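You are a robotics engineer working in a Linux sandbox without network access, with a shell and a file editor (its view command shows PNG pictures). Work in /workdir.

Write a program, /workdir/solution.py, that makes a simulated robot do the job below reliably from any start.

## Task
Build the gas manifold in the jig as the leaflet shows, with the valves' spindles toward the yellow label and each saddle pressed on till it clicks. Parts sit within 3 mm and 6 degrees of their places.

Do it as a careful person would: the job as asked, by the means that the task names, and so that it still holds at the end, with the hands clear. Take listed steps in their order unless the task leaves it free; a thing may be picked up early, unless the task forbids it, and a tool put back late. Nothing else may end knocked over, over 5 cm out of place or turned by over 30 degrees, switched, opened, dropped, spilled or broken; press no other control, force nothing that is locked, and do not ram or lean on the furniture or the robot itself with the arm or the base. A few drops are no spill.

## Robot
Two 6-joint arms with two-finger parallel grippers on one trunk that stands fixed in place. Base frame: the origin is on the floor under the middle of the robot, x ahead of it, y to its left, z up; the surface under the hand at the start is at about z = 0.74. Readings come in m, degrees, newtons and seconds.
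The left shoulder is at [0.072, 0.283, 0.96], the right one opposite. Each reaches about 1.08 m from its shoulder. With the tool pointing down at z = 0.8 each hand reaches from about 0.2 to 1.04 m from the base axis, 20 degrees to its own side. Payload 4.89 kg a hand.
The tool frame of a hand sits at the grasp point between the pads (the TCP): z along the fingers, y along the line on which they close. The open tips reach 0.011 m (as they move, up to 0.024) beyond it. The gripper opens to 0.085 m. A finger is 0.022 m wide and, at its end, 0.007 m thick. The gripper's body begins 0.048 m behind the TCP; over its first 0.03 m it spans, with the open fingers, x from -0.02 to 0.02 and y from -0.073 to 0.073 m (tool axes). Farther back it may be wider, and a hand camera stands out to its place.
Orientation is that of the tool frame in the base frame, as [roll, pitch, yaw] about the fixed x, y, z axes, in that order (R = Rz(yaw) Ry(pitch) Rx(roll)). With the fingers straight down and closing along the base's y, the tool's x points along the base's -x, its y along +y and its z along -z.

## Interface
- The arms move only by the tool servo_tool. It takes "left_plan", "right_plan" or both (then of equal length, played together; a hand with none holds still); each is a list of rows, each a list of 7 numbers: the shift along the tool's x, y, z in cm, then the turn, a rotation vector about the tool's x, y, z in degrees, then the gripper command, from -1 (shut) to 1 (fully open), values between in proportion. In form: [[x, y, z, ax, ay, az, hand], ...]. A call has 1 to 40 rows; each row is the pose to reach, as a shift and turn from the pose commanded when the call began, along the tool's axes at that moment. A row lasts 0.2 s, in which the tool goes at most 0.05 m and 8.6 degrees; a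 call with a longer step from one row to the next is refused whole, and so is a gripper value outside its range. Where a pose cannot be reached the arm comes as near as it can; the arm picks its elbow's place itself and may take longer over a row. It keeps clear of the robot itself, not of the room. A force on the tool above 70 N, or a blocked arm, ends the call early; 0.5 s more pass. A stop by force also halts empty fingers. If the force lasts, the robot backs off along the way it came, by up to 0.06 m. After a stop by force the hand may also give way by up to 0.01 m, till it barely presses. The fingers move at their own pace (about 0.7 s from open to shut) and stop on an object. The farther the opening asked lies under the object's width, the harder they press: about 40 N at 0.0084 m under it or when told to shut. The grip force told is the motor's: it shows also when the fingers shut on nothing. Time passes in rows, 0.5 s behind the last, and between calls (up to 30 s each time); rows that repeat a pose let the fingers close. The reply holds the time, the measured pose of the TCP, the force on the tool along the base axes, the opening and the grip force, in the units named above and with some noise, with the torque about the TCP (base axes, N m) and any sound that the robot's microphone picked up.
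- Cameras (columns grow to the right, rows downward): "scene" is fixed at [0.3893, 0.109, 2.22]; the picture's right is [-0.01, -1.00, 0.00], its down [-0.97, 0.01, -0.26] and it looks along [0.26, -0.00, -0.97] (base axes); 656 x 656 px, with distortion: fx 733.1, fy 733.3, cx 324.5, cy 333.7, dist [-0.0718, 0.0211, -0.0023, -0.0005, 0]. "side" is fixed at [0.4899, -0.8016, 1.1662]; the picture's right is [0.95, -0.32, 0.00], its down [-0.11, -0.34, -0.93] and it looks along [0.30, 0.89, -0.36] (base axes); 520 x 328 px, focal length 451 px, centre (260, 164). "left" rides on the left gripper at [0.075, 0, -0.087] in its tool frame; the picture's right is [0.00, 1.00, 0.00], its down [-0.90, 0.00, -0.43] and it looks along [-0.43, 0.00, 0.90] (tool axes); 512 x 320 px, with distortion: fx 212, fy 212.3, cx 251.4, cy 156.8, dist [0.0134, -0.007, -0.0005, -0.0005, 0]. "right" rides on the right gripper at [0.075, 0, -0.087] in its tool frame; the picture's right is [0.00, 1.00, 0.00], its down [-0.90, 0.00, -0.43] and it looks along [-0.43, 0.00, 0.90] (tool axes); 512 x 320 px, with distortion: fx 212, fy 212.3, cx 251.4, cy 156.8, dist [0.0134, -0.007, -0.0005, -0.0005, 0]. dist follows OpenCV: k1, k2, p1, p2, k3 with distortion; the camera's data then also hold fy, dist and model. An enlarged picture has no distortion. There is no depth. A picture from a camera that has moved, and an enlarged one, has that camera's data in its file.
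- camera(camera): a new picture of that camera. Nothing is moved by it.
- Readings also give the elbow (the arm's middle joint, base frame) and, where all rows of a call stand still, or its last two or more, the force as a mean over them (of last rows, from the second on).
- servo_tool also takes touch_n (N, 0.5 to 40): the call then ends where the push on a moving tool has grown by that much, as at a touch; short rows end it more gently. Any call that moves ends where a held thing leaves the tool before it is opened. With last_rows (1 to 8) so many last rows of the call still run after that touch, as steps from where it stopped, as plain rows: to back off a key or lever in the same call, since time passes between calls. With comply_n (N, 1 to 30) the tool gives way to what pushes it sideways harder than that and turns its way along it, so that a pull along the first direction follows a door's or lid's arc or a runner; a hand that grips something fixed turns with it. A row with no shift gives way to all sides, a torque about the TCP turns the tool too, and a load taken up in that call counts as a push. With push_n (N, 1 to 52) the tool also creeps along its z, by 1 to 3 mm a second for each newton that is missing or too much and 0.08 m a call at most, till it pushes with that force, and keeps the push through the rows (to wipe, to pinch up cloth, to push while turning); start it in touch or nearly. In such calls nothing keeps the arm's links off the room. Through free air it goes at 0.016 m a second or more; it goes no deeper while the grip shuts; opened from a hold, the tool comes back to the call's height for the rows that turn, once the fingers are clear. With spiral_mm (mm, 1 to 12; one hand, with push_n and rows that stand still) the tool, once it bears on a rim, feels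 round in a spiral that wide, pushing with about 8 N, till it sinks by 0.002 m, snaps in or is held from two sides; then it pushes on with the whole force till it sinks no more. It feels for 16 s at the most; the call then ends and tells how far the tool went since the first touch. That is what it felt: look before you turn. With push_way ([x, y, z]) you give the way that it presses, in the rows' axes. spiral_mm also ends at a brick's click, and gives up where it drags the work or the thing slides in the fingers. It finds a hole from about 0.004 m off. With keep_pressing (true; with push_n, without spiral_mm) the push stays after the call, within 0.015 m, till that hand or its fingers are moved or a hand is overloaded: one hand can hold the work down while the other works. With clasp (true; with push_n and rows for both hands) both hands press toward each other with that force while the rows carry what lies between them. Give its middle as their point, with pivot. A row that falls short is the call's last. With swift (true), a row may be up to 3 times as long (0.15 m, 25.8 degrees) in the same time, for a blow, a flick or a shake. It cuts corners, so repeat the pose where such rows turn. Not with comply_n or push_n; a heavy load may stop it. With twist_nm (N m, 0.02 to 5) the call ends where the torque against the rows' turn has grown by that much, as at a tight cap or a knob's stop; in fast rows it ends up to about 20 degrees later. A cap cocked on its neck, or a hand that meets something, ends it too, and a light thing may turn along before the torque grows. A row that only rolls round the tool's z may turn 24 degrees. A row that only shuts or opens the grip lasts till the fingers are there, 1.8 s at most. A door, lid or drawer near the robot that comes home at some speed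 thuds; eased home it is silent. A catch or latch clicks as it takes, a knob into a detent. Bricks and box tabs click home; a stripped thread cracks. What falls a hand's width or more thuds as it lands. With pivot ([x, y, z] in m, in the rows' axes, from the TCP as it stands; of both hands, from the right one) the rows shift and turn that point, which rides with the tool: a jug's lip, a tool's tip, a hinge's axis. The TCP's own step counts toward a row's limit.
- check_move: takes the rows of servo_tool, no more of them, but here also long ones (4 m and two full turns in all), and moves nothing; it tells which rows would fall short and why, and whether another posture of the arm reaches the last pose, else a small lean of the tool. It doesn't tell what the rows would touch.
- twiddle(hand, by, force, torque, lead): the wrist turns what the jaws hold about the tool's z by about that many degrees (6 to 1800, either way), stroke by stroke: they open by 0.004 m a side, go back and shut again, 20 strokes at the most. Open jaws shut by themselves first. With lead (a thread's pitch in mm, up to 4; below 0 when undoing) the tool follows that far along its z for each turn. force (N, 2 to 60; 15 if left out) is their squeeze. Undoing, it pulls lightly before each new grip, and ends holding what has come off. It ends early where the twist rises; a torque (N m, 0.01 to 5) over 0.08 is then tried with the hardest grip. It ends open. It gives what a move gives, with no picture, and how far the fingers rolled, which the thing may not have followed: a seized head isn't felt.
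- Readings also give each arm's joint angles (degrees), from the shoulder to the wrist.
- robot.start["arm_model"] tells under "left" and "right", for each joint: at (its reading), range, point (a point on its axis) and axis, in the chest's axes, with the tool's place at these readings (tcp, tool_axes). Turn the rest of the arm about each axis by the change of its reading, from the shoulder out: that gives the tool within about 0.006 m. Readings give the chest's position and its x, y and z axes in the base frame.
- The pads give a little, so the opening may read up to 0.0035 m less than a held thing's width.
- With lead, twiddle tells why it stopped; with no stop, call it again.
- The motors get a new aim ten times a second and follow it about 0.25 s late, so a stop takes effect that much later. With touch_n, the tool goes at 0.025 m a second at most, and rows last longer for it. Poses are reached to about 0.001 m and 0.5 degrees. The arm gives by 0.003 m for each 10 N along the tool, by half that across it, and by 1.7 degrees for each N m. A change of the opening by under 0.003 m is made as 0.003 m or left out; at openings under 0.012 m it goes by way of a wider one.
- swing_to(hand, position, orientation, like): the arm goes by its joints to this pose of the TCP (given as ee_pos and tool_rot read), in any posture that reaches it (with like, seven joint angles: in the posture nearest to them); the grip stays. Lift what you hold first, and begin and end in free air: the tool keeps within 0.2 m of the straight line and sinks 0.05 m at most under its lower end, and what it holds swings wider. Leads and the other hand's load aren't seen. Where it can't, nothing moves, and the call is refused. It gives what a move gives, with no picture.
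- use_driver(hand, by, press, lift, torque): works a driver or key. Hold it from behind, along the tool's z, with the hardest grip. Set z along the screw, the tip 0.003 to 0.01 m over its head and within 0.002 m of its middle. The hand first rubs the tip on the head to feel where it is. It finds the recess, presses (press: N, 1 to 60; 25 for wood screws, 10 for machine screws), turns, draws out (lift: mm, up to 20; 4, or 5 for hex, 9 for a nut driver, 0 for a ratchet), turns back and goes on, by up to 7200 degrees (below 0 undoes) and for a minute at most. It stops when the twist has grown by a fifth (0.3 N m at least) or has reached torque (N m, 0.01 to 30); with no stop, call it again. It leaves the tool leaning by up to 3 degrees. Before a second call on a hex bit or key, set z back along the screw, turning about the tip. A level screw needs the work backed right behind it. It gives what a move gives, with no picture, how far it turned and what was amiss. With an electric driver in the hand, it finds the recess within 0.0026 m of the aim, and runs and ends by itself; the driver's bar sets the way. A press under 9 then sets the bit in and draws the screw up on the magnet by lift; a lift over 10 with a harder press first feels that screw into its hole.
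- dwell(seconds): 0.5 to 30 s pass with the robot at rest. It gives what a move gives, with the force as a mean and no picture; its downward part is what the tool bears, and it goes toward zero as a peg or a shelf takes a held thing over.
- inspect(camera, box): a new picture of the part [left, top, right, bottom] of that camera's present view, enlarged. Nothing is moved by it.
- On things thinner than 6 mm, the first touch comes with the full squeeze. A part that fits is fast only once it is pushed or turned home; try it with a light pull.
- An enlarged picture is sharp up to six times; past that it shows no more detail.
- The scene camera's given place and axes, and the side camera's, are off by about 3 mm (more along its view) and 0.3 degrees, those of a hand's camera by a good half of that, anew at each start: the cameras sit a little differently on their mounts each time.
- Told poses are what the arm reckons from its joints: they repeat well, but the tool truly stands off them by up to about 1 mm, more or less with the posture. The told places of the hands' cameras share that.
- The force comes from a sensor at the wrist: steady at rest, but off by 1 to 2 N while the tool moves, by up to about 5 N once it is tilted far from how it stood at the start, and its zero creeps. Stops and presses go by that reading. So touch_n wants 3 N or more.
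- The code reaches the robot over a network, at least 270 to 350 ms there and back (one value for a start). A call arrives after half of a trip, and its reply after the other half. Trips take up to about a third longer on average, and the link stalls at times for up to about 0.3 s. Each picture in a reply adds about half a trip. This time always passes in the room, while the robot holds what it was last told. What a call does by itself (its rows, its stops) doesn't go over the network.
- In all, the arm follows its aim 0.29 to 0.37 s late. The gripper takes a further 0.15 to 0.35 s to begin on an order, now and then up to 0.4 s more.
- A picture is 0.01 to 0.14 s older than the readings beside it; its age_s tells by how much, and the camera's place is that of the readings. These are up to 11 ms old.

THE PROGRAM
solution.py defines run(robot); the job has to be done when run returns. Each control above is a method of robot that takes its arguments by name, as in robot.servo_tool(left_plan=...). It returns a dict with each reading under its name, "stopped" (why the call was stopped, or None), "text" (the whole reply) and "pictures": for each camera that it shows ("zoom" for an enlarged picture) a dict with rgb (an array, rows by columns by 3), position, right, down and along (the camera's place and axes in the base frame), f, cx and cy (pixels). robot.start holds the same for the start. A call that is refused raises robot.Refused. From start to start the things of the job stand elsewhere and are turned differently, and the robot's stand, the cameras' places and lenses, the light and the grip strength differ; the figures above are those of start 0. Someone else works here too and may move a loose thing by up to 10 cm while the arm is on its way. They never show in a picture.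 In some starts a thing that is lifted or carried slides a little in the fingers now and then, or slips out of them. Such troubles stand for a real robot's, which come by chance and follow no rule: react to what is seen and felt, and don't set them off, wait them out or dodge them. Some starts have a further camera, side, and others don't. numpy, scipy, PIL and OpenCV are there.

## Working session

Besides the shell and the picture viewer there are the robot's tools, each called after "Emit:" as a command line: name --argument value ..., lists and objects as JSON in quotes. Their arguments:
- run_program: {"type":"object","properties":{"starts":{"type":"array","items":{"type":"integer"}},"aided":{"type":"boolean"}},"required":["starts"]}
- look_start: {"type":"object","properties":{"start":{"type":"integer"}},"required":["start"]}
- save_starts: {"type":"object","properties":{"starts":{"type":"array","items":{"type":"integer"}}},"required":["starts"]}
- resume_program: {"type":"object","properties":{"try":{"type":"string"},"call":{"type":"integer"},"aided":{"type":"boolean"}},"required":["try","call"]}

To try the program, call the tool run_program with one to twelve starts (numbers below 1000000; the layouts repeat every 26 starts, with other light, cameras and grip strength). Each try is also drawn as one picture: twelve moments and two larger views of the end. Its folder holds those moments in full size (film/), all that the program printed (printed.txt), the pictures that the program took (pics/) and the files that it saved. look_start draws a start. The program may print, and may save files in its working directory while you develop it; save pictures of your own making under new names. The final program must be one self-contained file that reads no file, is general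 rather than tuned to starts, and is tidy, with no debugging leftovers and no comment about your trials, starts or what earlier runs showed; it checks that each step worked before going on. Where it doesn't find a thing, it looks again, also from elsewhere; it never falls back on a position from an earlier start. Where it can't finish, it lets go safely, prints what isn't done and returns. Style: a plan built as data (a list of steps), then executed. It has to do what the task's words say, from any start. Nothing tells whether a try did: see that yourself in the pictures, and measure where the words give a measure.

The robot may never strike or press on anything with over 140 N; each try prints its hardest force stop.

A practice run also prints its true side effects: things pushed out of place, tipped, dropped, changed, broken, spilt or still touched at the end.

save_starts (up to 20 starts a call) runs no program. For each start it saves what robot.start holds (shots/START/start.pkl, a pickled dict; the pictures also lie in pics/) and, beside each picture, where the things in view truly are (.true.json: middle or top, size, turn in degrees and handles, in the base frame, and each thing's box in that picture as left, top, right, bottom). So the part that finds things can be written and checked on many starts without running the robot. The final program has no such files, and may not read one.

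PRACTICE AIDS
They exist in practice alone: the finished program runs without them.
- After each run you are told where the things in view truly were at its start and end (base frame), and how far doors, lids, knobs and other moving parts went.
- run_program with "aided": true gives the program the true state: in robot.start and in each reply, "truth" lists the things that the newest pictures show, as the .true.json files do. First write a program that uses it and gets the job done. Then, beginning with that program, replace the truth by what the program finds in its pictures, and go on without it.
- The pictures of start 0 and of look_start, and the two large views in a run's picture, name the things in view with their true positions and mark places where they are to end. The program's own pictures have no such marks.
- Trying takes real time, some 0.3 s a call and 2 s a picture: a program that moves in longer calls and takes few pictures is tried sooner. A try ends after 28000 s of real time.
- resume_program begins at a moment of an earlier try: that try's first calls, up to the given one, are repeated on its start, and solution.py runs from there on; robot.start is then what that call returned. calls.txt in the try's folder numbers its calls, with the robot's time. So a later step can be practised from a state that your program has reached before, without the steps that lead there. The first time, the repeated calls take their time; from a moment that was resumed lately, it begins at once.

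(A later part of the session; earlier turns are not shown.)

Emit:
run_program --starts '[60,62,88,107,116,138]'

```text
start 60: the program ran to its end; ended at 796 s after 364 calls; force stops 0; side effects: none; picture: runs/030_start60/film.png
truly, at the start (base frame, m): short manifold pipe middle [0.709, 0.128, 0.769], turned 80.0 degrees; clip-on valve middle [0.731, 0.512, 0.758], turned 58.0 degrees; valve seal middle [0.78, -0.249, 0.762], turned -54.0 degrees; clip-on valve middle [0.943, 0.311, 0.758], turned 127.0 degrees; valve seal middle [0.805, -0.283, 0.762], turned -54.0 degrees; clip-on valve middle [0.985, 0.418, 0.758], turned 78.0 degrees; valve seal middle [0.829, -0.318, 0.762], turned -54.0 degrees; clip-on valve middle [1.003, 0.531, 0.758], turned -109.0 degrees; valve seal middle [0.854, -0.352, 0.762], turned -54.0 degrees; spring saddle middle [1.052, -0.223, 0.748], turned 125.0 degrees; spring saddle middle [0.674, -0.224, 0.748], turned -121.0 degrees; spring saddle middle [1.064, -0.169, 0.748], turned -16.0 degrees; spring saddle middle [0.795, -0.177, 0.748], turned -50.0 degrees; seal board middle [0.817, -0.301, 0.751], turned -54.0 degrees
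truly, at the end (base frame, m): short manifold pipe middle [0.83, 0.055, 0.813], turned -90.0 degrees; clip-on valve middle [0.819, 0.212, 0.774], turned -89.0 degrees; valve seal middle [0.83, 0.213, 0.784], turned 131.0 degrees; clip-on valve middle [0.82, 0.138, 0.774], turned -90.0 degrees; valve seal middle [0.831, 0.063, 0.784], turned 82.0 degrees; clip-on valve middle [0.82, 0.063, 0.774], turned -90.0 degrees; valve seal middle [0.83, -0.013, 0.784], turned 141.0 degrees; clip-on valve middle [0.82, -0.013, 0.774], turned -90.0 degrees; valve seal middle [0.83, 0.138, 0.784], turned 84.0 degrees; spring saddle middle [0.831, -0.013, 0.791], turned 90.0 degrees; spring saddle middle [0.831, 0.138, 0.791], turned 90.0 degrees; spring saddle middle [0.831, 0.063, 0.791], turned 90.0 degrees; spring saddle middle [0.83, 0.212, 0.791], turned 90.0 degrees

start 62: the program ran to its end; ended at 801 s after 374 calls; force stops 0; side effects: none; picture: runs/030_start62/film.png
truly, at the start (base frame, m): short manifold pipe middle [0.681, -0.136, 0.769], turned 78.0 degrees; clip-on valve middle [0.922, 0.538, 0.758], turned -9.0 degrees; valve seal middle [0.93, -0.24, 0.762], turned -118.0 degrees; clip-on valve middle [0.82, 0.368, 0.758], turned 143.0 degrees; valve seal middle [0.91, -0.277, 0.762], turned -118.0 degrees; clip-on valve middle [0.971, 0.257, 0.758], turned 105.0 degrees; valve seal middle [0.891, -0.313, 0.762], turned -118.0 degrees; clip-on valve middle [0.744, 0.197, 0.758], turned 109.0 degrees; valve seal middle [0.871, -0.35, 0.762], turned -118.0 degrees; spring saddle middle [0.923, -0.088, 0.748], turned 9.0 degrees; spring saddle middle [0.818, -0.16, 0.748], turned -98.0 degrees; spring saddle middle [0.798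, -0.266, 0.748], turned 152.0 degrees; spring saddle middle [0.946, -0.021, 0.748], turned -133.0 degrees; seal board middle [0.9, -0.295, 0.751], turned -118.0 degrees
truly, at the end (base frame, m): short manifold pipe middle [0.83, 0.054, 0.813], turned -90.0 degrees; clip-on valve middle [0.819, 0.213, 0.774], turned -90.0 degrees; clip-on valve middle [0.819, 0.063, 0.774], turned -90.0 degrees; valve seal middle [0.83, 0.138, 0.784], turned 17.0 degrees; clip-on valve middle [0.819, -0.013, 0.774], turned -90.0 degrees; valve seal middle [0.83, 0.063, 0.784], turned 47.0 degrees; clip-on valve middle [0.819, 0.138, 0.774], turned -90.0 degrees; valve seal middle [0.83, -0.013, 0.784], turned 29.0 degrees; spring saddle middle [0.83, -0.013, 0.791], turned 90.0 degrees; spring saddle middle [0.83, 0.213, 0.791], turned -90.0 degrees; spring saddle middle [0.83, 0.138, 0.791], turned -89.0 degrees; spring saddle middle [0.83, 0.063, 0.791], turned -90.0 degrees

start 88: the program ran to its end; ended at 1303 s after 578 calls; force stops 0; side effects: none; picture: runs/030_start88/film.png
truly, at the start (base frame, m): short manifold pipe middle [0.681, -0.136, 0.769], turned 78.0 degrees; clip-on valve middle [0.922, 0.538, 0.758], turned -9.0 degrees; valve seal middle [0.93, -0.24, 0.762], turned -118.0 degrees; clip-on valve middle [0.82, 0.368, 0.758], turned 143.0 degrees; valve seal middle [0.91, -0.277, 0.762], turned -118.0 degrees; clip-on valve middle [0.971, 0.257, 0.758], turned 105.0 degrees; valve seal middle [0.891, -0.313, 0.762], turned -118.0 degrees; clip-on valve middle [0.744, 0.197, 0.758], turned 109.0 degrees; valve seal middle [0.871, -0.35, 0.762], turned -118.0 degrees; spring saddle middle [0.923, -0.088, 0.748], turned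 9.0 degrees; spring saddle middle [0.818, -0.16, 0.748], turned -98.0 degrees; spring saddle middle [0.798, -0.266, 0.748], turned 152.0 degrees; spring saddle middle [0.946, -0.021, 0.748], turned -133.0 degrees
truly, at the end (base frame, m): short manifold pipe middle [0.83, 0.055, 0.813], turned -90.0 degrees; clip-on valve middle [0.819, 0.213, 0.774], turned -90.0 degrees; valve seal middle [0.831, -0.012, 0.784], turned 8.0 degrees; clip-on valve middle [0.82, -0.013, 0.774], turned -90.0 degrees; clip-on valve middle [0.819, 0.062, 0.774], turned -90.0 degrees; clip-on valve middle [0.819, 0.137, 0.774], turned -90.0 degrees; spring saddle middle [0.83, 0.062, 0.791], turned 90.0 degrees; spring saddle middle [0.83, 0.213, 0.791], turned -90.0 degrees; spring saddle middle [0.831, -0.013, 0.791], turned 90.0 degrees; spring saddle middle [0.83, 0.137, 0.791], turned 90.0 degrees
valve 3 in its nest: stopped in row 5 (left hand): the held 
seal 4 on its spigot: stopped in row 2 (right hand): the hel
saddle 2 over its valve: the saddle isn't where it was

start 107: the program ran to its end; ended at 581 s after 295 calls; force stops 0; side effects: none; picture: runs/030_start107/film.png
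truly, at the start (base frame, m): short manifold pipe middle [0.728, 0.078, 0.769], turned -88.0 degrees; clip-on valve middle [0.73, 0.453, 0.758], turned -77.0 degrees; valve seal middle [0.953, -0.035, 0.762], turned -120.0 degrees; clip-on valve middle [0.921, 0.337, 0.758], turned 138.0 degrees; valve seal middle [0.932, -0.071, 0.762], turned -120.0 degrees; clip-on valve middle [1.004, 0.388, 0.758], turned -177.0 degrees; valve seal middle [0.911, -0.108, 0.762], turned -120.0 degrees; clip-on valve middle [0.913, 0.435, 0.758], turned -123.0 degrees; valve seal middle [0.89, -0.144, 0.762], turned -120.0 degrees; spring saddle middle [0.797, -0.148, 0.748], turned 13.0 degrees; spring saddle middle [0.667, -0.035, 0.748], turned -93.0 degrees; spring saddle middle [0.655, 0.19, 0.748], turned -142.0 degrees; spring saddle middle [0.875, -0.239, 0.748], turned -112.0 degrees
truly, at the end (base frame, m): short manifold pipe middle [0.83, 0.154, 0.813], turned -90.0 degrees; clip-on valve middle [0.82, 0.238, 0.774], turned -90.0 degrees; clip-on valve middle [0.82, 0.162, 0.774], turned -90.0 degrees; clip-on valve middle [0.819, 0.087, 0.774], turned -90.0 degrees; clip-on valve middle [0.819, 0.312, 0.774], turned -90.0 degrees; spring saddle middle [0.83, 0.312, 0.791], turned -90.0 degrees; spring saddle middle [0.831, 0.238, 0.791], turned 90.0 degrees; spring saddle middle [0.831, 0.162, 0.791], turned 90.0 degrees; spring saddle middle [0.83, 0.087, 0.791], turned -90.0 degrees

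start 116: the program ran to its end; ended at 995 s after 449 calls; force stops 0; side effects: none; picture: runs/030_start116/film.png
truly, at the start (base frame, m): short manifold pipe middle [0.742, 0.061, 0.769], turned -90.0 degrees; clip-on valve middle [0.984, 0.389, 0.758], turned -167.0 degrees; valve seal middle [0.934, -0.184, 0.762], turned -65.0 degrees; clip-on valve middle [0.657, 0.164, 0.758], turned -18.0 degrees; valve seal middle [0.952, -0.222, 0.762], turned -65.0 degrees; clip-on valve middle [0.947, 0.146, 0.758], turned -13.0 degrees; valve seal middle [0.969, -0.261, 0.762], turned -65.0 degrees; clip-on valve middle [0.747, 0.409, 0.758], turned -20.0 degrees; valve seal middle [0.987, -0.299, 0.762], turned -65.0 degrees; spring saddle middle [0.841, -0.216, 0.748], turned 38.0 degrees; spring saddle middle [1.057, -0.338, 0.748], turned 152.0 degrees; spring saddle middle [0.906, 0.058, 0.748], turned -55.0 degrees; spring saddle middle [0.676, -0.123, 0.748], turned 41.0 degrees
truly, at the end (base frame, m): short manifold pipe middle [0.83, 0.055, 0.813], turned -90.0 degrees; clip-on valve middle [0.82, 0.062, 0.774], turned -90.0 degrees; valve seal middle [0.83, 0.213, 0.784], turned 73.0 degrees; clip-on valve middle [0.82, 0.212, 0.774], turned -90.0 degrees; valve seal middle [0.831, 0.137, 0.784], turned -24.0 degrees; clip-on valve middle [0.82, -0.013, 0.774], turned -90.0 degrees; valve seal middle [0.83, 0.062, 0.784], turned 82.0 degrees; clip-on valve middle [0.819, 0.137, 0.774], turned -90.0 degrees; valve seal middle [0.83, -0.013, 0.784], turned -25.0 degrees; spring saddle middle [0.831, 0.212, 0.791], turned -90.0 degrees; spring saddle middle [0.831, 0.062, 0.791], turned 90.0 degrees; spring saddle middle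 [0.831, -0.013, 0.791], turned 90.0 degrees; spring saddle middle [0.83, 0.137, 0.791], turned 90.0 degrees
valve 1 in its nest: stopped in row 2 (left hand): the held 
seal 4 on its spigot: the hand met something on its way to t
saddle 3 over its valve: the saddle isn't where it was

start 138: the program ran to its end; ended at 998 s after 446 calls; force stops 0; side effects: none; picture: runs/030_start138/film.png
truly, at the start (base frame, m): short manifold pipe middle [0.709, 0.128, 0.769], turned 80.0 degrees; clip-on valve middle [0.731, 0.512, 0.758], turned 58.0 degrees; valve seal middle [0.78, -0.249, 0.762], turned -54.0 degrees; clip-on valve middle [0.943, 0.311, 0.758], turned 127.0 degrees; valve seal middle [0.805, -0.283, 0.762], turned -54.0 degrees; clip-on valve middle [0.985, 0.418, 0.758], turned 78.0 degrees; valve seal middle [0.829, -0.318, 0.762], turned -54.0 degrees; clip-on valve middle [1.003, 0.531, 0.758], turned -109.0 degrees; valve seal middle [0.854, -0.352, 0.762], turned -54.0 degrees; spring saddle middle [1.052, -0.223, 0.748], turned 125.0 degrees; spring saddle middle [0.674, -0.224, 0.748], turned -121.0 degrees; spring saddle middle [1.064, -0.169, 0.748], turned -16.0 degrees; spring saddle middle [0.795, -0.177, 0.748], turned -50.0 degrees
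truly, at the end (base frame, m): short manifold pipe middle [0.83, 0.054, 0.813], turned -90.0 degrees; clip-on valve middle [0.82, 0.137, 0.774], turned -90.0 degrees; valve seal middle [0.831, 0.213, 0.784], turned -40.0 degrees; clip-on valve middle [0.82, 0.212, 0.774], turned -90.0 degrees; valve seal middle [0.831, 0.137, 0.784], turned 126.0 degrees; clip-on valve middle [0.82, 0.062, 0.774], turned -90.0 degrees; valve seal middle [0.83, -0.013, 0.784], turned -120.0 degrees; clip-on valve middle [0.82, -0.013, 0.774], turned -90.0 degrees; valve seal middle [0.831, 0.063, 0.784], turned 78.0 degrees; spring saddle middle [0.831, -0.013, 0.791], turned 90.0 degrees; spring saddle middle [0.831, 0.137, 0.791], turned 90.0 degrees; spring saddle middle [0.831, 0.062, 0.791], turned 90.0 degrees; spring saddle middle [0.831, 0.212, 0.791], turned 90.0 degrees
seal 4 on its spigot: stopped in row 9 (right hand): the hel
```

View /workdir/runs/030_start107/film.png

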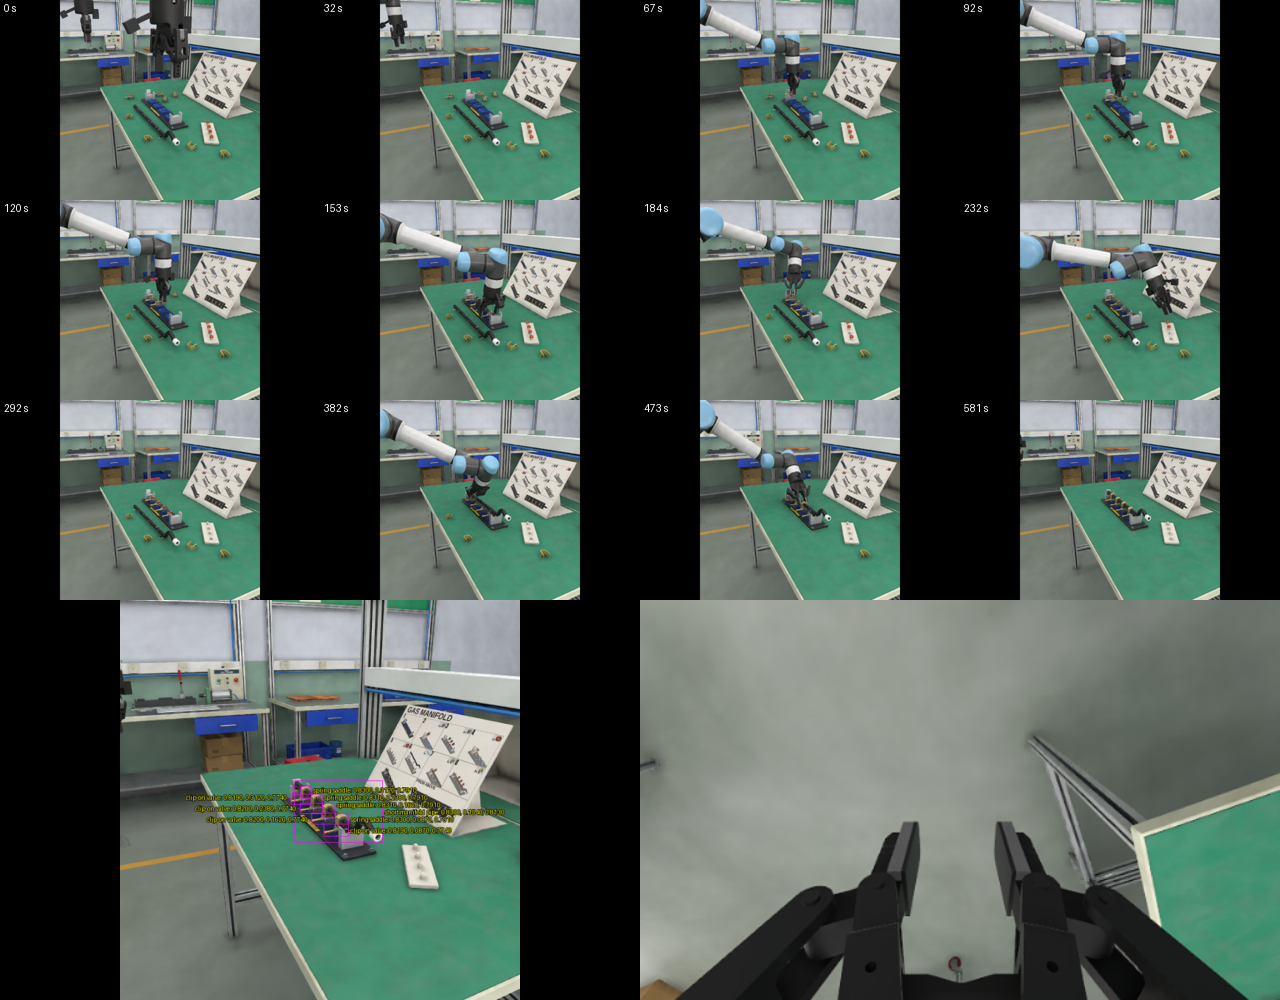

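```bash
cd /workdir; cat dev/lg.sh; sh dev/lg.sh 030_start88 | cut -c1-170
```

```text
# compact log: joins "#n" onto the line before
python3 - "$@" <<'P'
import sys,glob,re
s=open(glob.glob('/workdir/runs/'+sys.argv[1]+'/log.txt')[0]).read()
s=re.sub(r'\n +#',' #',s); s=re.sub(r' +',' ',s).replace('[ ','[').replace(' ]',']').replace('-0. ','0 ').replace('. ',' ').replace('.]',']')
L=s.splitlines()
if len(sys.argv)<3 or sys.argv[2]!='all': L=[l for l in L if not l.startswith((' big',' small'))]
print('\n'.join(L))
P
calib left [0.85 0.73 -0.71] 0.5
calib right [0.07 0.62 -1.55] 0.57
LEG t 33.2 valve 1 in its nest L [924 548] w 26.0 c 1.7 tilt [0 -0] 
 look valve 0.73 [-1.2 0.8 -0.2] [0 0 0.7] #2
 shut 26.1 40.1 [0.4 -0.1 0.9]
 hand 0.85 [-1.5 0.1 -0.4] [-0.2 0.6 0.1] 26.1 #3
 look jig 0.83 [-0.4 0.4 -0.9] [0 0 -0.1] #4
 lowered True [0.1 0.3 0.4] [0.3, -0.1, 1.4]
 look valve 0.77 [-0.1 0.6 0.5] [0.2 0.9 -0.1] #5
LEG t 78.6 valve 2 in its nest L [734 193] w 26.0 c 1.7 tilt [0 -0] 
 look valve 0.76 [0.5 -0.1 -0.3] [0.1 -0.1 -0.8] #6
 shut 26.1 39.4 [-0.1 0 0.5]
 hand 0.85 [-0.6 0.2 0] [-0.1 0.2 0.3] 26.1 #7
 look jig 0.8 [0.1 -0.1 0.2] [0 0 0.1] #8
 lowered True [-0.6 -0.6 0.1] [0.9, 0.1, 1.3]
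 look valve 0.76 [-0.9 -0.2 0.6] [0.3 1 -0.5] #9
LEG t 111.1 valve 3 in its nest L [813 358] w 26.0 c 1.7 tilt [0 -0] 
 look valve 0.75 [0.4 0.7 -0.2] [0.2 0 -1.3] #10
 shut 26.1 39.8 [-0.1 -0.3 0.4]
 !! [] stopped in row 5 (left hand): the held thing left the tool; the commanded pose is now the measured one
 aside False 15.9 [825 320 859]
TROUBLE valve 3 in its nest: stopped in row 5 (left hand): the held thing left the tool; the commanded pose is now the measured one
LEG t 162.6 valve 3 in its nest L [960 254] w 26.0 c 2.6 tilt [0 -0] 
 look valve 0.73 [0.8 -0.5 -0.4] [0.1 -0.1 0.1] #12
 shut 26.1 39.8 [-0.1 0 0.1]
 hand 0.86 [-0.3 0 0.3] [-0.1 0.6 -0.1] 26.1 #13
 look jig 0.8 [-0.2 -0.1 0.2] [0 0 -0.1] #14
 lowered True [0.6 -0.2 -0.1] [0.6, -0.3, 0.6]
 look valve 0.77 [0.6 -0.2 0.3] [0 0.7 0.2] #15
LEG t 208.9 valve 4 in its nest L [611 315] w 69.3 c 14.3 tilt [-30 60] [694 350] 
 look valve 0.79 [-0.2 1.5 -0.2] [0.1 -0.2 -1.3] #16
 shut 69.9 42.3 [0.1 0.7 -0.3]
 hand 0.86 [-0.6 0.1 0.6] [-0.6 -0.1 -0.3] 69.9 #17
 lowered True [0.4 0 -0.4] [-2.5, 0.4, 0.9]
LEG t 242.2 valve 4 in its nest L [694 350] w 26.0 c 1.7 tilt [0 -0] 
 look valve 0.79 [1 -0.3 -0.2] [-0.2 -0.1 0.3] #18
 shut 26.1 39.5 [-0.1 0.4 0.4]
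 hand 0.85 [-0.3 0 0.2] [0 0.5 0] 26.1 #19
 look jig 0.81 [-0.4 -0.2 -0.3] [0 0 -0] #20
 lowered True [-0.3 0.5 0.5] [-0.2, -0.1, 1.8]
 look valve 0.77 [-0.4 0.7 0.7] [0.2 0.9 -0.2] #21
LEG t 270.4 seal 1 on its spigot R [892 -312] w 15.6 c 2.5 tilt [30 30] 
 look seal 0.88 [-1.3 -1.3 0] [0.1 0 0.1] #22
 shut 15.7 18.5 [-0.3 0.1 0.9]
 hand 0.83 [0.5 0.1 -0.1] [0.2 -2.8 0.1] 15.7 #23
 look valve 0.78 [0.5 0.1 -0.1] [-0.2 0 -0.6] #24
 lowered False [0 0 -1.3] [1.1, -1.7, -1.5]
 look seal 0.97 [0.4 -0.1 0.1] [-1.4 -0.3 0] #25
LEG t 314.8 seal 2 on its spigot R [871 -351] w 15.6 c 2.5 tilt [30 30] 
 look seal 0.87 [0.4 -0.4 0] [0.1 0 -1] #26
 shut 13.3 1.6 [-0.5 -0.1 -0.3]
 hand 0.89 [0.5 -0.1 0.5] [0.3 -4 0] 13.3 #27
 look valve 0.88 [-0.2 -0.7 0.4] [0 -0.1 -0] #28
 lowered False [0.4 -0.2 -1.7] [-0.3, -1.9, -1.8]
 look seal 0.97 [0.3 0.1 0.1] [-0.7 1.2 -0.2] #29
LEG t 349.7 seal 3 on its spigot R [911 -277] w 15.6 c 2.5 tilt [30 30] 
 look seal 0.9 [0 0.2 0] [-0.1 0 -1.3] #30
 shut 13.3 1.6 [-0.3 0.1 0.4]
 hand 0.88 [0.3 0 0.2] [0.6 -4.2 0.1] 13.3 #31
 look valve 0.93 [0.7 -0.5 0.3] [0.1 -0.1 -0.5] #32
 lowered True [0.1 0.3 3.7] [0.5, -2.6, -2.5]
 hand 0.89 [0.3 0.1 -0.1] [-0.2 -2.3 -0.1] 15.1 #33
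 look valve 0.87 [1.1 -0.2 0.4] [0.1 0 -0.4] #34
 lowered False [0.2 -0.3 -1.4] [0.3, -2.1, -1.9]
 look seal 0.96 [-0.2 0.2 0.1] [-0.2 1 -0] #35
LEG t 398.2 seal 4 on its spigot R [931 -240] w 15.6 c 2.4 tilt [30 30] 
 look seal 0.89 [0.2 -0.4 0] [0.1 0 1.2] #36
 shut 15.1 13.9 [0 -0.9 0.4]
 !! [] stopped in row 2 (right hand): the held thing left the tool; the commanded pose is now the measured one
 aside True 11.299999999999999 [929 -232 830]
 lowered False [-0.1 0.2 -2.3] [0.8, -1.8, 1.5]
TROUBLE seal 4 on its spigot: stopped in row 2 (right hand): the held thing left the tool; the commanded pose is now the measured one
LEG t 453.7 seal 4 on its spigot R [904 -139] w 15.6 c 4.0 tilt [15 15] 
 look seal 0.96 [0.5 0.3 -0] [0.1 0.1 2.1] #38
 shut 12.8 1.9 [-0.4 0.7 1.3]
 hand 0.91 [-0.2 0.1 0.1] [-0.6 -3.7 -0.2] 12.8 #39
 look valve 0.8 [-0.6 -0.1 0.1] [-0.1 -0.4 0.1] #40
 lowered False [0.4 0.2 -0.8] [0.7, -1.3, -0.1]
 look seal 0.82 [0.2 0.3 0.1] [-1.3 1.2 0.1] #41
LEG t 528.8 saddles out of the pipe's way R [819 -175] w 25.6 c 11.3 tilt [0 0] [708 167] 
 look saddle 0.91 [-0.6 -0.8 0.1] [0.1 0 -0.5] #43
 shut 26.1 40.1 [0.8 -0.1 0.3]
 hand 0.83 [-0.3 -0.1 -0.2] [0 -0.2 0.4] 26.1 #44
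 lowered True [0.1 0.2 -0.1] [0.8, -1.1, 1.7]
LEG t 601.5 pipe on the valves L [672 -181] w 16.24 c 0.1 tilt [0 0] 
 look pipe 0.97 [0.5 0.7 -0.3] [0 0 0] #46
 shut 16.8 42.9 [-0.1 -0.6 0.2]
 hand 0.95 [0.5 -0.1 2.1] [0 -0.8 -0.1] 16.8 #47
 look jig 0.81 [-0.3 0.5 0.3] [0 0 0.1] #48
 lowered False [0.4 0.3 -0.6] [0.2, -0.9, -0.4]
 look pipe 0.97 [0.6 0.4 -1.8] [-1.3 0 -0.2] #49
 look pipe 0.97 [0.6 0.1 -2.5] [-1.6 0.1 -0.2] #50
LEG t 653.5 pipe on the valves L [830 100] w 16.24 c -0.1 tilt [13 15] 
 look pipe 0.95 [0 1.1 0.6] [-0.1 -0.1 0.1] #51
 look pipe 0.95 [0.1 1.2 1] [0.1 -0.5 -0] #52
 look pipe 0.96 [0.2 -0.2 -0.3] [0 0 -0.2] #53
 shut 16.8 43.9 [-0.1 0.2 -0.3]
 hand 0.96 [-0.4 0 -1] [0.1 2.8 -0.3] 16.8 #54
 look jig 0.79 [-0.1 0.2 0.1] [0 0 -0] #55
 lowered False [-0.1 0 -0.8] [0.6, -0.8, 1.5]
 look pipe 0.97 [0 1.6 -1.3] [-1.6 0.2 -0.1] #56
 look pipe 0.96 [-0.1 0.7 0.1] [-0.3 -1 -0.1] #57
LEG t 684.2 saddle 1 over its valve L [708 168] w 25.6 c 5.2 tilt [-45 45] 
 look saddle 0.91 [-0.2 -0.3 -0.1] [0 0 -0.9] #58
 shut 25.2 37.3 [-0.4 0.1 -0.2]
 hand 0.8 [0.2 0.2 0.6] [-0.2 0.2 -0.5] 25.2 #59
 look jig 0.8 [1 -0.3 -0.2] [0 0 -0] #60
 lowered True [-0.5 0 0.1] [0.7, 1.6, 1.5]
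 look saddle 0.89 [-0.3 0.6 0.5] [1.3 -0.1 -0.3] #61
 lowered True [0.5 -0.1 1.7] [-0.2, -0.3, 1.7]
 !! ['heard: snap'] stopped in row 16 (left hand): the force on the tool changed by as much as was asked; the commanded pose now l
 press 22 0.2999999999999998 0.0
LEG t 726.2 saddle 2 over its valve R [783 -261] w 25.6 c 11.4 tilt [-30 60] [720 -170] 
 look saddle 0.02 [-31.5 30.5 0] [0 0 0.5] #62
 look saddle 0.02 [-6.4 18.3 0] [0 0 -11.9] #63
TROUBLE saddle 2 over its valve: the saddle isn't where it was
 stray 0.27 [789 93 749]
 stray 0.31 [790 94 748]
 examine saddle [790 97 748] 3 0.44 28 ([791.3, 94.9, 760.9], [-0.06, -0.94, 0.33]) #65
 stray 0.08 [835 -11 776] #66
 stray 0.06 [834 -10 770] #67
 stray 0.26 [791 93 749]
 stray 0.3 [790 93 746]
 examine saddle [790 92 747] 3 0.47 12 ([804.9, 98.6, 747.4], [-0.99, -0.0, -0.13]) #68
 stray 0.03 [835 223 798] #69
LEG t 945.2 saddle 2 over its valve R [938 -34] w 25.6 c 12.0 tilt [30 30] [700 85] 
 look saddle 0.95 [-0.2 -0.4 -0] [0.1 -0.2 -0.2] #70
 shut 25.5 39.8 [-0.1 0.4 -0]
 hand 0.83 [0.1 0 0] [-0.1 3.1 0.2] 25.5 #71
 lowered True [0.4 0.3 0.6] [0.7, -1.4, 1.2]
LEG t 997.7 saddle 2 over its valve L [700 85] w 25.6 c 5.2 tilt [-45 45] 
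 look saddle 0.94 [0 0.6 -0.2] [0 0 0.1] #72
 shut 25.2 40.1 [0.1 -0.2 -0.2]
 hand 0.87 [-0.5 0.1 0.6] [0.2 0.7 0.2] 25.2 #73
 look jig 0.79 [-0.2 -0.8 -0] [0 0 -0] #74
 lowered True [-0.1 -0.3 0.5] [-0.2, -3.3, 2.2]
 look saddle 0.87 [-0.5 -0.5 0.2] [-0.4 0.2 0.4] #75
 lowered True [0.4 0.6 1.6] [0.1, -0.3, 1.8]
 !! ['heard: snap'] stopped in row 15 (left hand): the force on the tool changed by as much as was asked; the commanded pose now l
 press 22 0.5 -0.0
LEG t 1048.5 saddle 3 over its valve R [938 -83] w 25.6 c 13.6 tilt [0 0] [715 -130] 
 look saddle 0.96 [-0.2 -0.1 0] [0 0.1 0.5] #76
 shut 25.5 38.1 [-0.6 -0.6 -0]
 hand 0.84 [0.1 0.1 -0.2] [-0.1 -0.2 0.2] 25.5 #77
 lowered True [0.1 0 -0.3] [-0.2, -0.9, 1.2]
LEG t 1102.3 saddle 3 over its valve L [715 -130] w 25.6 c 5.2 tilt [-45 45] 
 look saddle 0.97 [-0.2 -0.2 0.1] [0 0.1 -0] #78
 shut 25.2 36.5 [-0.3 0.4 -0.3]
 hand 0.87 [0.1 0 0.5] [0.1 -0.1 0.5] 25.2 #79
 look jig 0.89 [-0.1 0.3 -0] [0 0 -0] #80
 lowered False [-0.4 -0.3 0.1] [-0.8, -4.1, 3.5]
 look saddle 0.89 [-0.4 -0.6 0.3] [-0.7 0.1 0.1] #81
 lowered True [0.3 -0.5 1.7] [0.0, -0.2, 1.5]
 !! ['heard: snap'] stopped in row 15 (left hand): the force on the tool changed by as much as was asked; the commanded pose now l
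 press 22 0.09999999999999964 -0.0
LEG t 1180.1 saddle 4 over its valve R [808 -191] w 35.9 c 16.2 tilt [15 15] [735 -170] 
 look saddle 0.88 [0.1 0.4 -0.1] [0 -0.1 -0.8] #83
 shut 36.0 36.3 [0.7 0.1 0.4]
 hand 0.86 [-1.3 -0.2 -0.4] [0 -0.2 -0.4] 36.0 #84
 lowered True [0.3 0 -0.4] [0.2, -0.2, 1.9]
LEG t 1240.2 saddle 4 over its valve L [735 -170] w 25.6 c 5.2 tilt [-45 45] 
 look saddle 0.98 [0.2 0.1 0.1] [-0.1 0.1 0.3] #85
 shut 25.2 38.9 [0 0 -0.3]
 hand 0.8 [0 0.1 0.2] [0 0 0.4] 25.2 #86
 look jig 0.77 [-0.2 0 -0.3] [0 0 0] #87
 lowered True [0.4 0.5 0.9] [-0.5, -3.5, 1.8]
 look saddle 0.89 [0.5 -0.1 0.4] [-0.8 0.1 -0] #88
 lowered True [0.1 0.6 1.8] [-0.5, -0.2, 0.8]
 !! ['heard: snap'] stopped in row 16 (left hand): the force on the tool changed by as much as was asked; the commanded pose now l
 press 22 0.7000000000000002 -0.0
```

```bash
cd /workdir && sh dev/lg.sh 030_start116 | cut -c1-150 | grep -v "^ hand\|^ look jig\|^ lowered\|snap" | head -75; echo; sh dev/lg.sh 030_start138 | cut -c1-150 | grep -A14 -B6 "left the tool" | head -40
```

```text
calib left [-0.21 -0.84 -0.08] 0.54
calib right [-0.47 -1.48 1.15] 0.62
LEG t 35.2 valve 1 in its nest L [754 418] w 26.0 c 1.7 tilt [0 -0] 
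 look valve 0.82 [-3.3 1.2 -0.2] [-0.2 0.1 -0.4] #2
 shut 25.9 34.1 [0.4 0.2 0.5]
 !! [] stopped in row 2 (left hand): the held thing left the tool; the commanded pose is now the measured one
 aside False 16.0 [751 420 819]
TROUBLE valve 1 in its nest: stopped in row 2 (left hand): the held thing left the tool; the commanded pose is now the measured one
LEG t 100.2 valve 1 in its nest L [659 175] w 26.0 c 1.7 tilt [0 -0] 
 look valve 0.86 [0.8 -0.1 -0.3] [-0.2 0.1 -0.5] #4
 shut 25.9 33.5 [-0.2 -0.7 0]
 look valve 0.88 [-0.4 0.2 0.1] [0.2 0.7 -0] #7
LEG t 143.1 valve 2 in its nest L [759 435] w 26.0 c 2.6 tilt [0 0] 
 look valve 0.89 [-1.1 -0.1 -0.3] [0.2 0 -0.7] #8
 shut 25.9 34.8 [0.2 0.4 -0.2]
 look valve 0.85 [0.9 0.2 0] [-0.3 -0.7 0.1] #11
LEG t 172.2 valve 3 in its nest L [986 378] w 26.0 c 3.2 tilt [15 15] 
 look valve 0.88 [0.2 0.7 -0.3] [-0.1 0.1 -0.5] #12
 shut 25.9 35.1 [0.3 -0.2 0.4]
 look valve 0.87 [0.3 -0.2 0.3] [0.5 -0.8 -0.6] #15
LEG t 211.4 valve 4 in its nest L [949 157] w 69.3 c 6.4 tilt [-15 -15] 
 look valve 0.91 [1.1 -0.3 -0] [-0.1 -0.2 -0.6] #16
 shut 70.1 37.2 [-0.1 0.2 -0]
 look valve 0.93 [0.6 0 -0.2] [-0.1 -0.2 -0.1] #19
LEG t 242.2 seal 1 on its spigot R [933 -184] w 15.6 c 2.1 tilt [30 30] 
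 look seal 0.9 [0.8 -0.1 -0] [0.1 0 -0.2] #20
 shut 12.8 2.3 [-0.2 0 0.4]
 look valve 0.78 [-2.2 0.8 -0.2] [0 0 0.1] #22
 look seal 0.96 [-0.1 0.1 0] [-0.6 0.6 0.1] #23
LEG t 288.2 seal 2 on its spigot R [951 -223] w 15.6 c 2.5 tilt [30 30] 
 look seal 0.89 [-0.3 0.1 0] [0.1 0.1 1.2] #24
 shut 12.5 6.5 [0.1 -0.6 -0.4]
 look valve 0.84 [-0.6 0.5 0.1] [0 -0.1 -0.3] #26
 look valve 0.9 [-0.8 0.5 0.1] [0.1 -0.2 -0.1] #28
 look seal 0.94 [0.7 -0.2 0] [0.3 1.4 -0.4] #29
LEG t 331.3 seal 3 on its spigot R [968 -261] w 15.6 c 2.1 tilt [30 30] 
 look seal 0.9 [0.4 -0.2 0] [0.1 0 0.4] #30
 shut 12.8 2.7 [-0.3 -0.3 0.1]
 look valve 0.81 [-1.5 0.3 -0.3] [0 0 -0.6] #32
 look seal 0.91 [-0.6 0.2 0.1] [-1.6 0.3 0.3] #33
LEG t 363.2 seal 4 on its spigot R [986 -299] w 15.6 c 2.1 tilt [30 30] 
 look seal 0.74 [-16.2 11.3 -0] [0 0 -0.4] #34
LEG t 372.3 seal 4 on its spigot R [970 -288] w 15.6 c 2.1 tilt [30 30] 
 look seal 0.43 [-1.1 0.2 -0.1] [0.1 0 0.4] #35
 look seal 0.71 [-1.3 0.5 -4.5] [0.1 0.1 -1.7] #36
LEG t 377.1 seal 4 on its spigot R [969 -288] w 15.6 c 2.1 tilt [30 30] 
 look seal 0.73 [0.3 -0.4 -0.1] [0.1 0 -1.1] #37
TROUBLE seal 4 on its spigot: the hand met something on its way to the seal
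LEG t 417.5 seal 4 on its spigot R [970 -289] w 15.6 c 4.9 tilt [30 30] 
 look seal 0.9 [-0.9 2.2 0] [-0.1 0.1 -1.7] #39
 shut 12.5 1.0 [-0.4 0.4 0.6]
 look valve 0.9 [-0.7 0.5 -0.2] [0 0 -0.4] #41
 look seal 0.94 [-0.4 -0.3 0] [-0.5 -0.4 -0.3] #42
LEG t 489.7 saddles out of the pipe's way R [851 -206] w 25.6 c 10.4 tilt [-30 60] [740 -260] 
 look saddle 0.97 [-0.9 0.1 -0.2] [-0.1 0 0.4] #44
 shut 25.6 35.2 [0.7 0.2 0.5]
LEG t 564.4 pipe on the valves L [743 106] w 16.24 c 0.1 tilt [0 0] 
 look pipe 0.98 [-0.3 0.4 -0.3] [-0.1 0 -0] #47
 shut 16.8 35.0 [0.1 0.6 0]
 look pipe 0.98 [0.2 0.2 0.5] [-0.3 0 -0.2] #50
LEG t 615.0 saddle 1 over its valve L [739 -261] w 25.6 c 1.8 tilt [15 15] 
 look saddle 0.97 [1.1 -0.2 -0] [0 0 2.8] #51
 shut 25.6 33.7 [-0.2 0.5 -0.1]
 look saddle 0.95 [0.5 0 -0] [-0.1 0 -0] #54
 press 22 0.5 -0.0
LEG t 662.4 saddle 2 over its valve L [687 -111] w 25.6 c 5.2 tilt [-45 45] 
 look saddle 0.97 [-1.1 -0.1 -0.1] [0 0 0.8] #55
 shut 25.3 32.5 [0.8 -0.5 -0]
 look saddle 0.98 [0 -1.5 0.2] [-2.6 0.5 -0.1] #58
 press 22 0.2999999999999998 -0.0
LEG t 704.0 saddle 3 over its valve R [1041 -336] w 25.6 c 12.8 tilt [30 30] [848 -277] 
 look saddle 0.02 [-24.4 -24.5 0] [0 0 -7.4] #59
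 look saddle 0.06 [-19.6 1.7 -0] [0 0 -10.1] #60
TROUBLE saddle 3 over its valve: the saddle isn't where it was
LEG t 771.9 saddle 3 over its valve R [994 -377] w 25.6 c 12.3 tilt [-15 -15] [853 -298] 

 look valve 0.88 [0.1 0.3 -0.2] [-0.1 0 0.4] #28
 lowered False [0.2 0 -1.7] [2.0, 0.2, -1.1]
 look seal 0.97 [0 0.1 0] [0.5 -0.2 -0] #29
LEG t 320.6 seal 4 on its spigot R [829 -318] w 15.6 c 2.4 tilt [30 30] 
 look seal 0.93 [-0.4 -0.2 -0] [0.1 0 0.2] #30
 shut 14.4 5.4 [0.6 0.4 -1.1]
 !! [] stopped in row 9 (right hand): the held thing left the tool; the commanded pose is now the measured one
 aside True 12.4 [829 -22 856]
 lowered False [0.4 0.5 -0.8] [-0.3, -0.2, 0.1]
TROUBLE seal 4 on its spigot: stopped in row 9 (right hand): the held thing left the tool; the commanded pose is now the measured one
 stray 0.85 [820 31 756]
 examine seal [821 30 754] 3 0.8 281 ([821.1, 31.5, 750.7], [0.04, 0.11, -0.99]) #32
LEG t 424.9 seal 4 on its spigot L [821 32] w 15.6 c 5.7 tilt [10 15] 
 look seal 0.79 [0.1 -0.3 -0] [-0.1 -0.2 -4.1] #33
 shut 12.8 1.4 [-0.4 -0.6 1.3]
 hand 0.78 [-0.2 0.1 0.1] [0.4 1.1 0.4] 12.8 #34
 look valve 0.84 [0 -0.6 -0] [-0.1 0.1 0.6] #35
 lowered False [0.1 0.5 -2] [-0.7, 0.8, 0.4]
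 look seal 0.78 [0 0 -0] [1.7 -2 -0.2] #36
LEG t 486.6 saddles out of the pipe's way L [805 -187] w 25.6 c 10.8 tilt [-30 60] [840 400] 
 look saddle 0.95 [1.4 0 0.1] [0 0 1.5] #38
 shut 25.6 32.7 [0.1 0.4 -0.5]
 hand 0.83 [-0.7 0.4 0.6] [-0.6 2.4 0.2] 25.6 #39
 lowered True [0 0.1 0.1] [-0.4, 1.0, 2.9]
```

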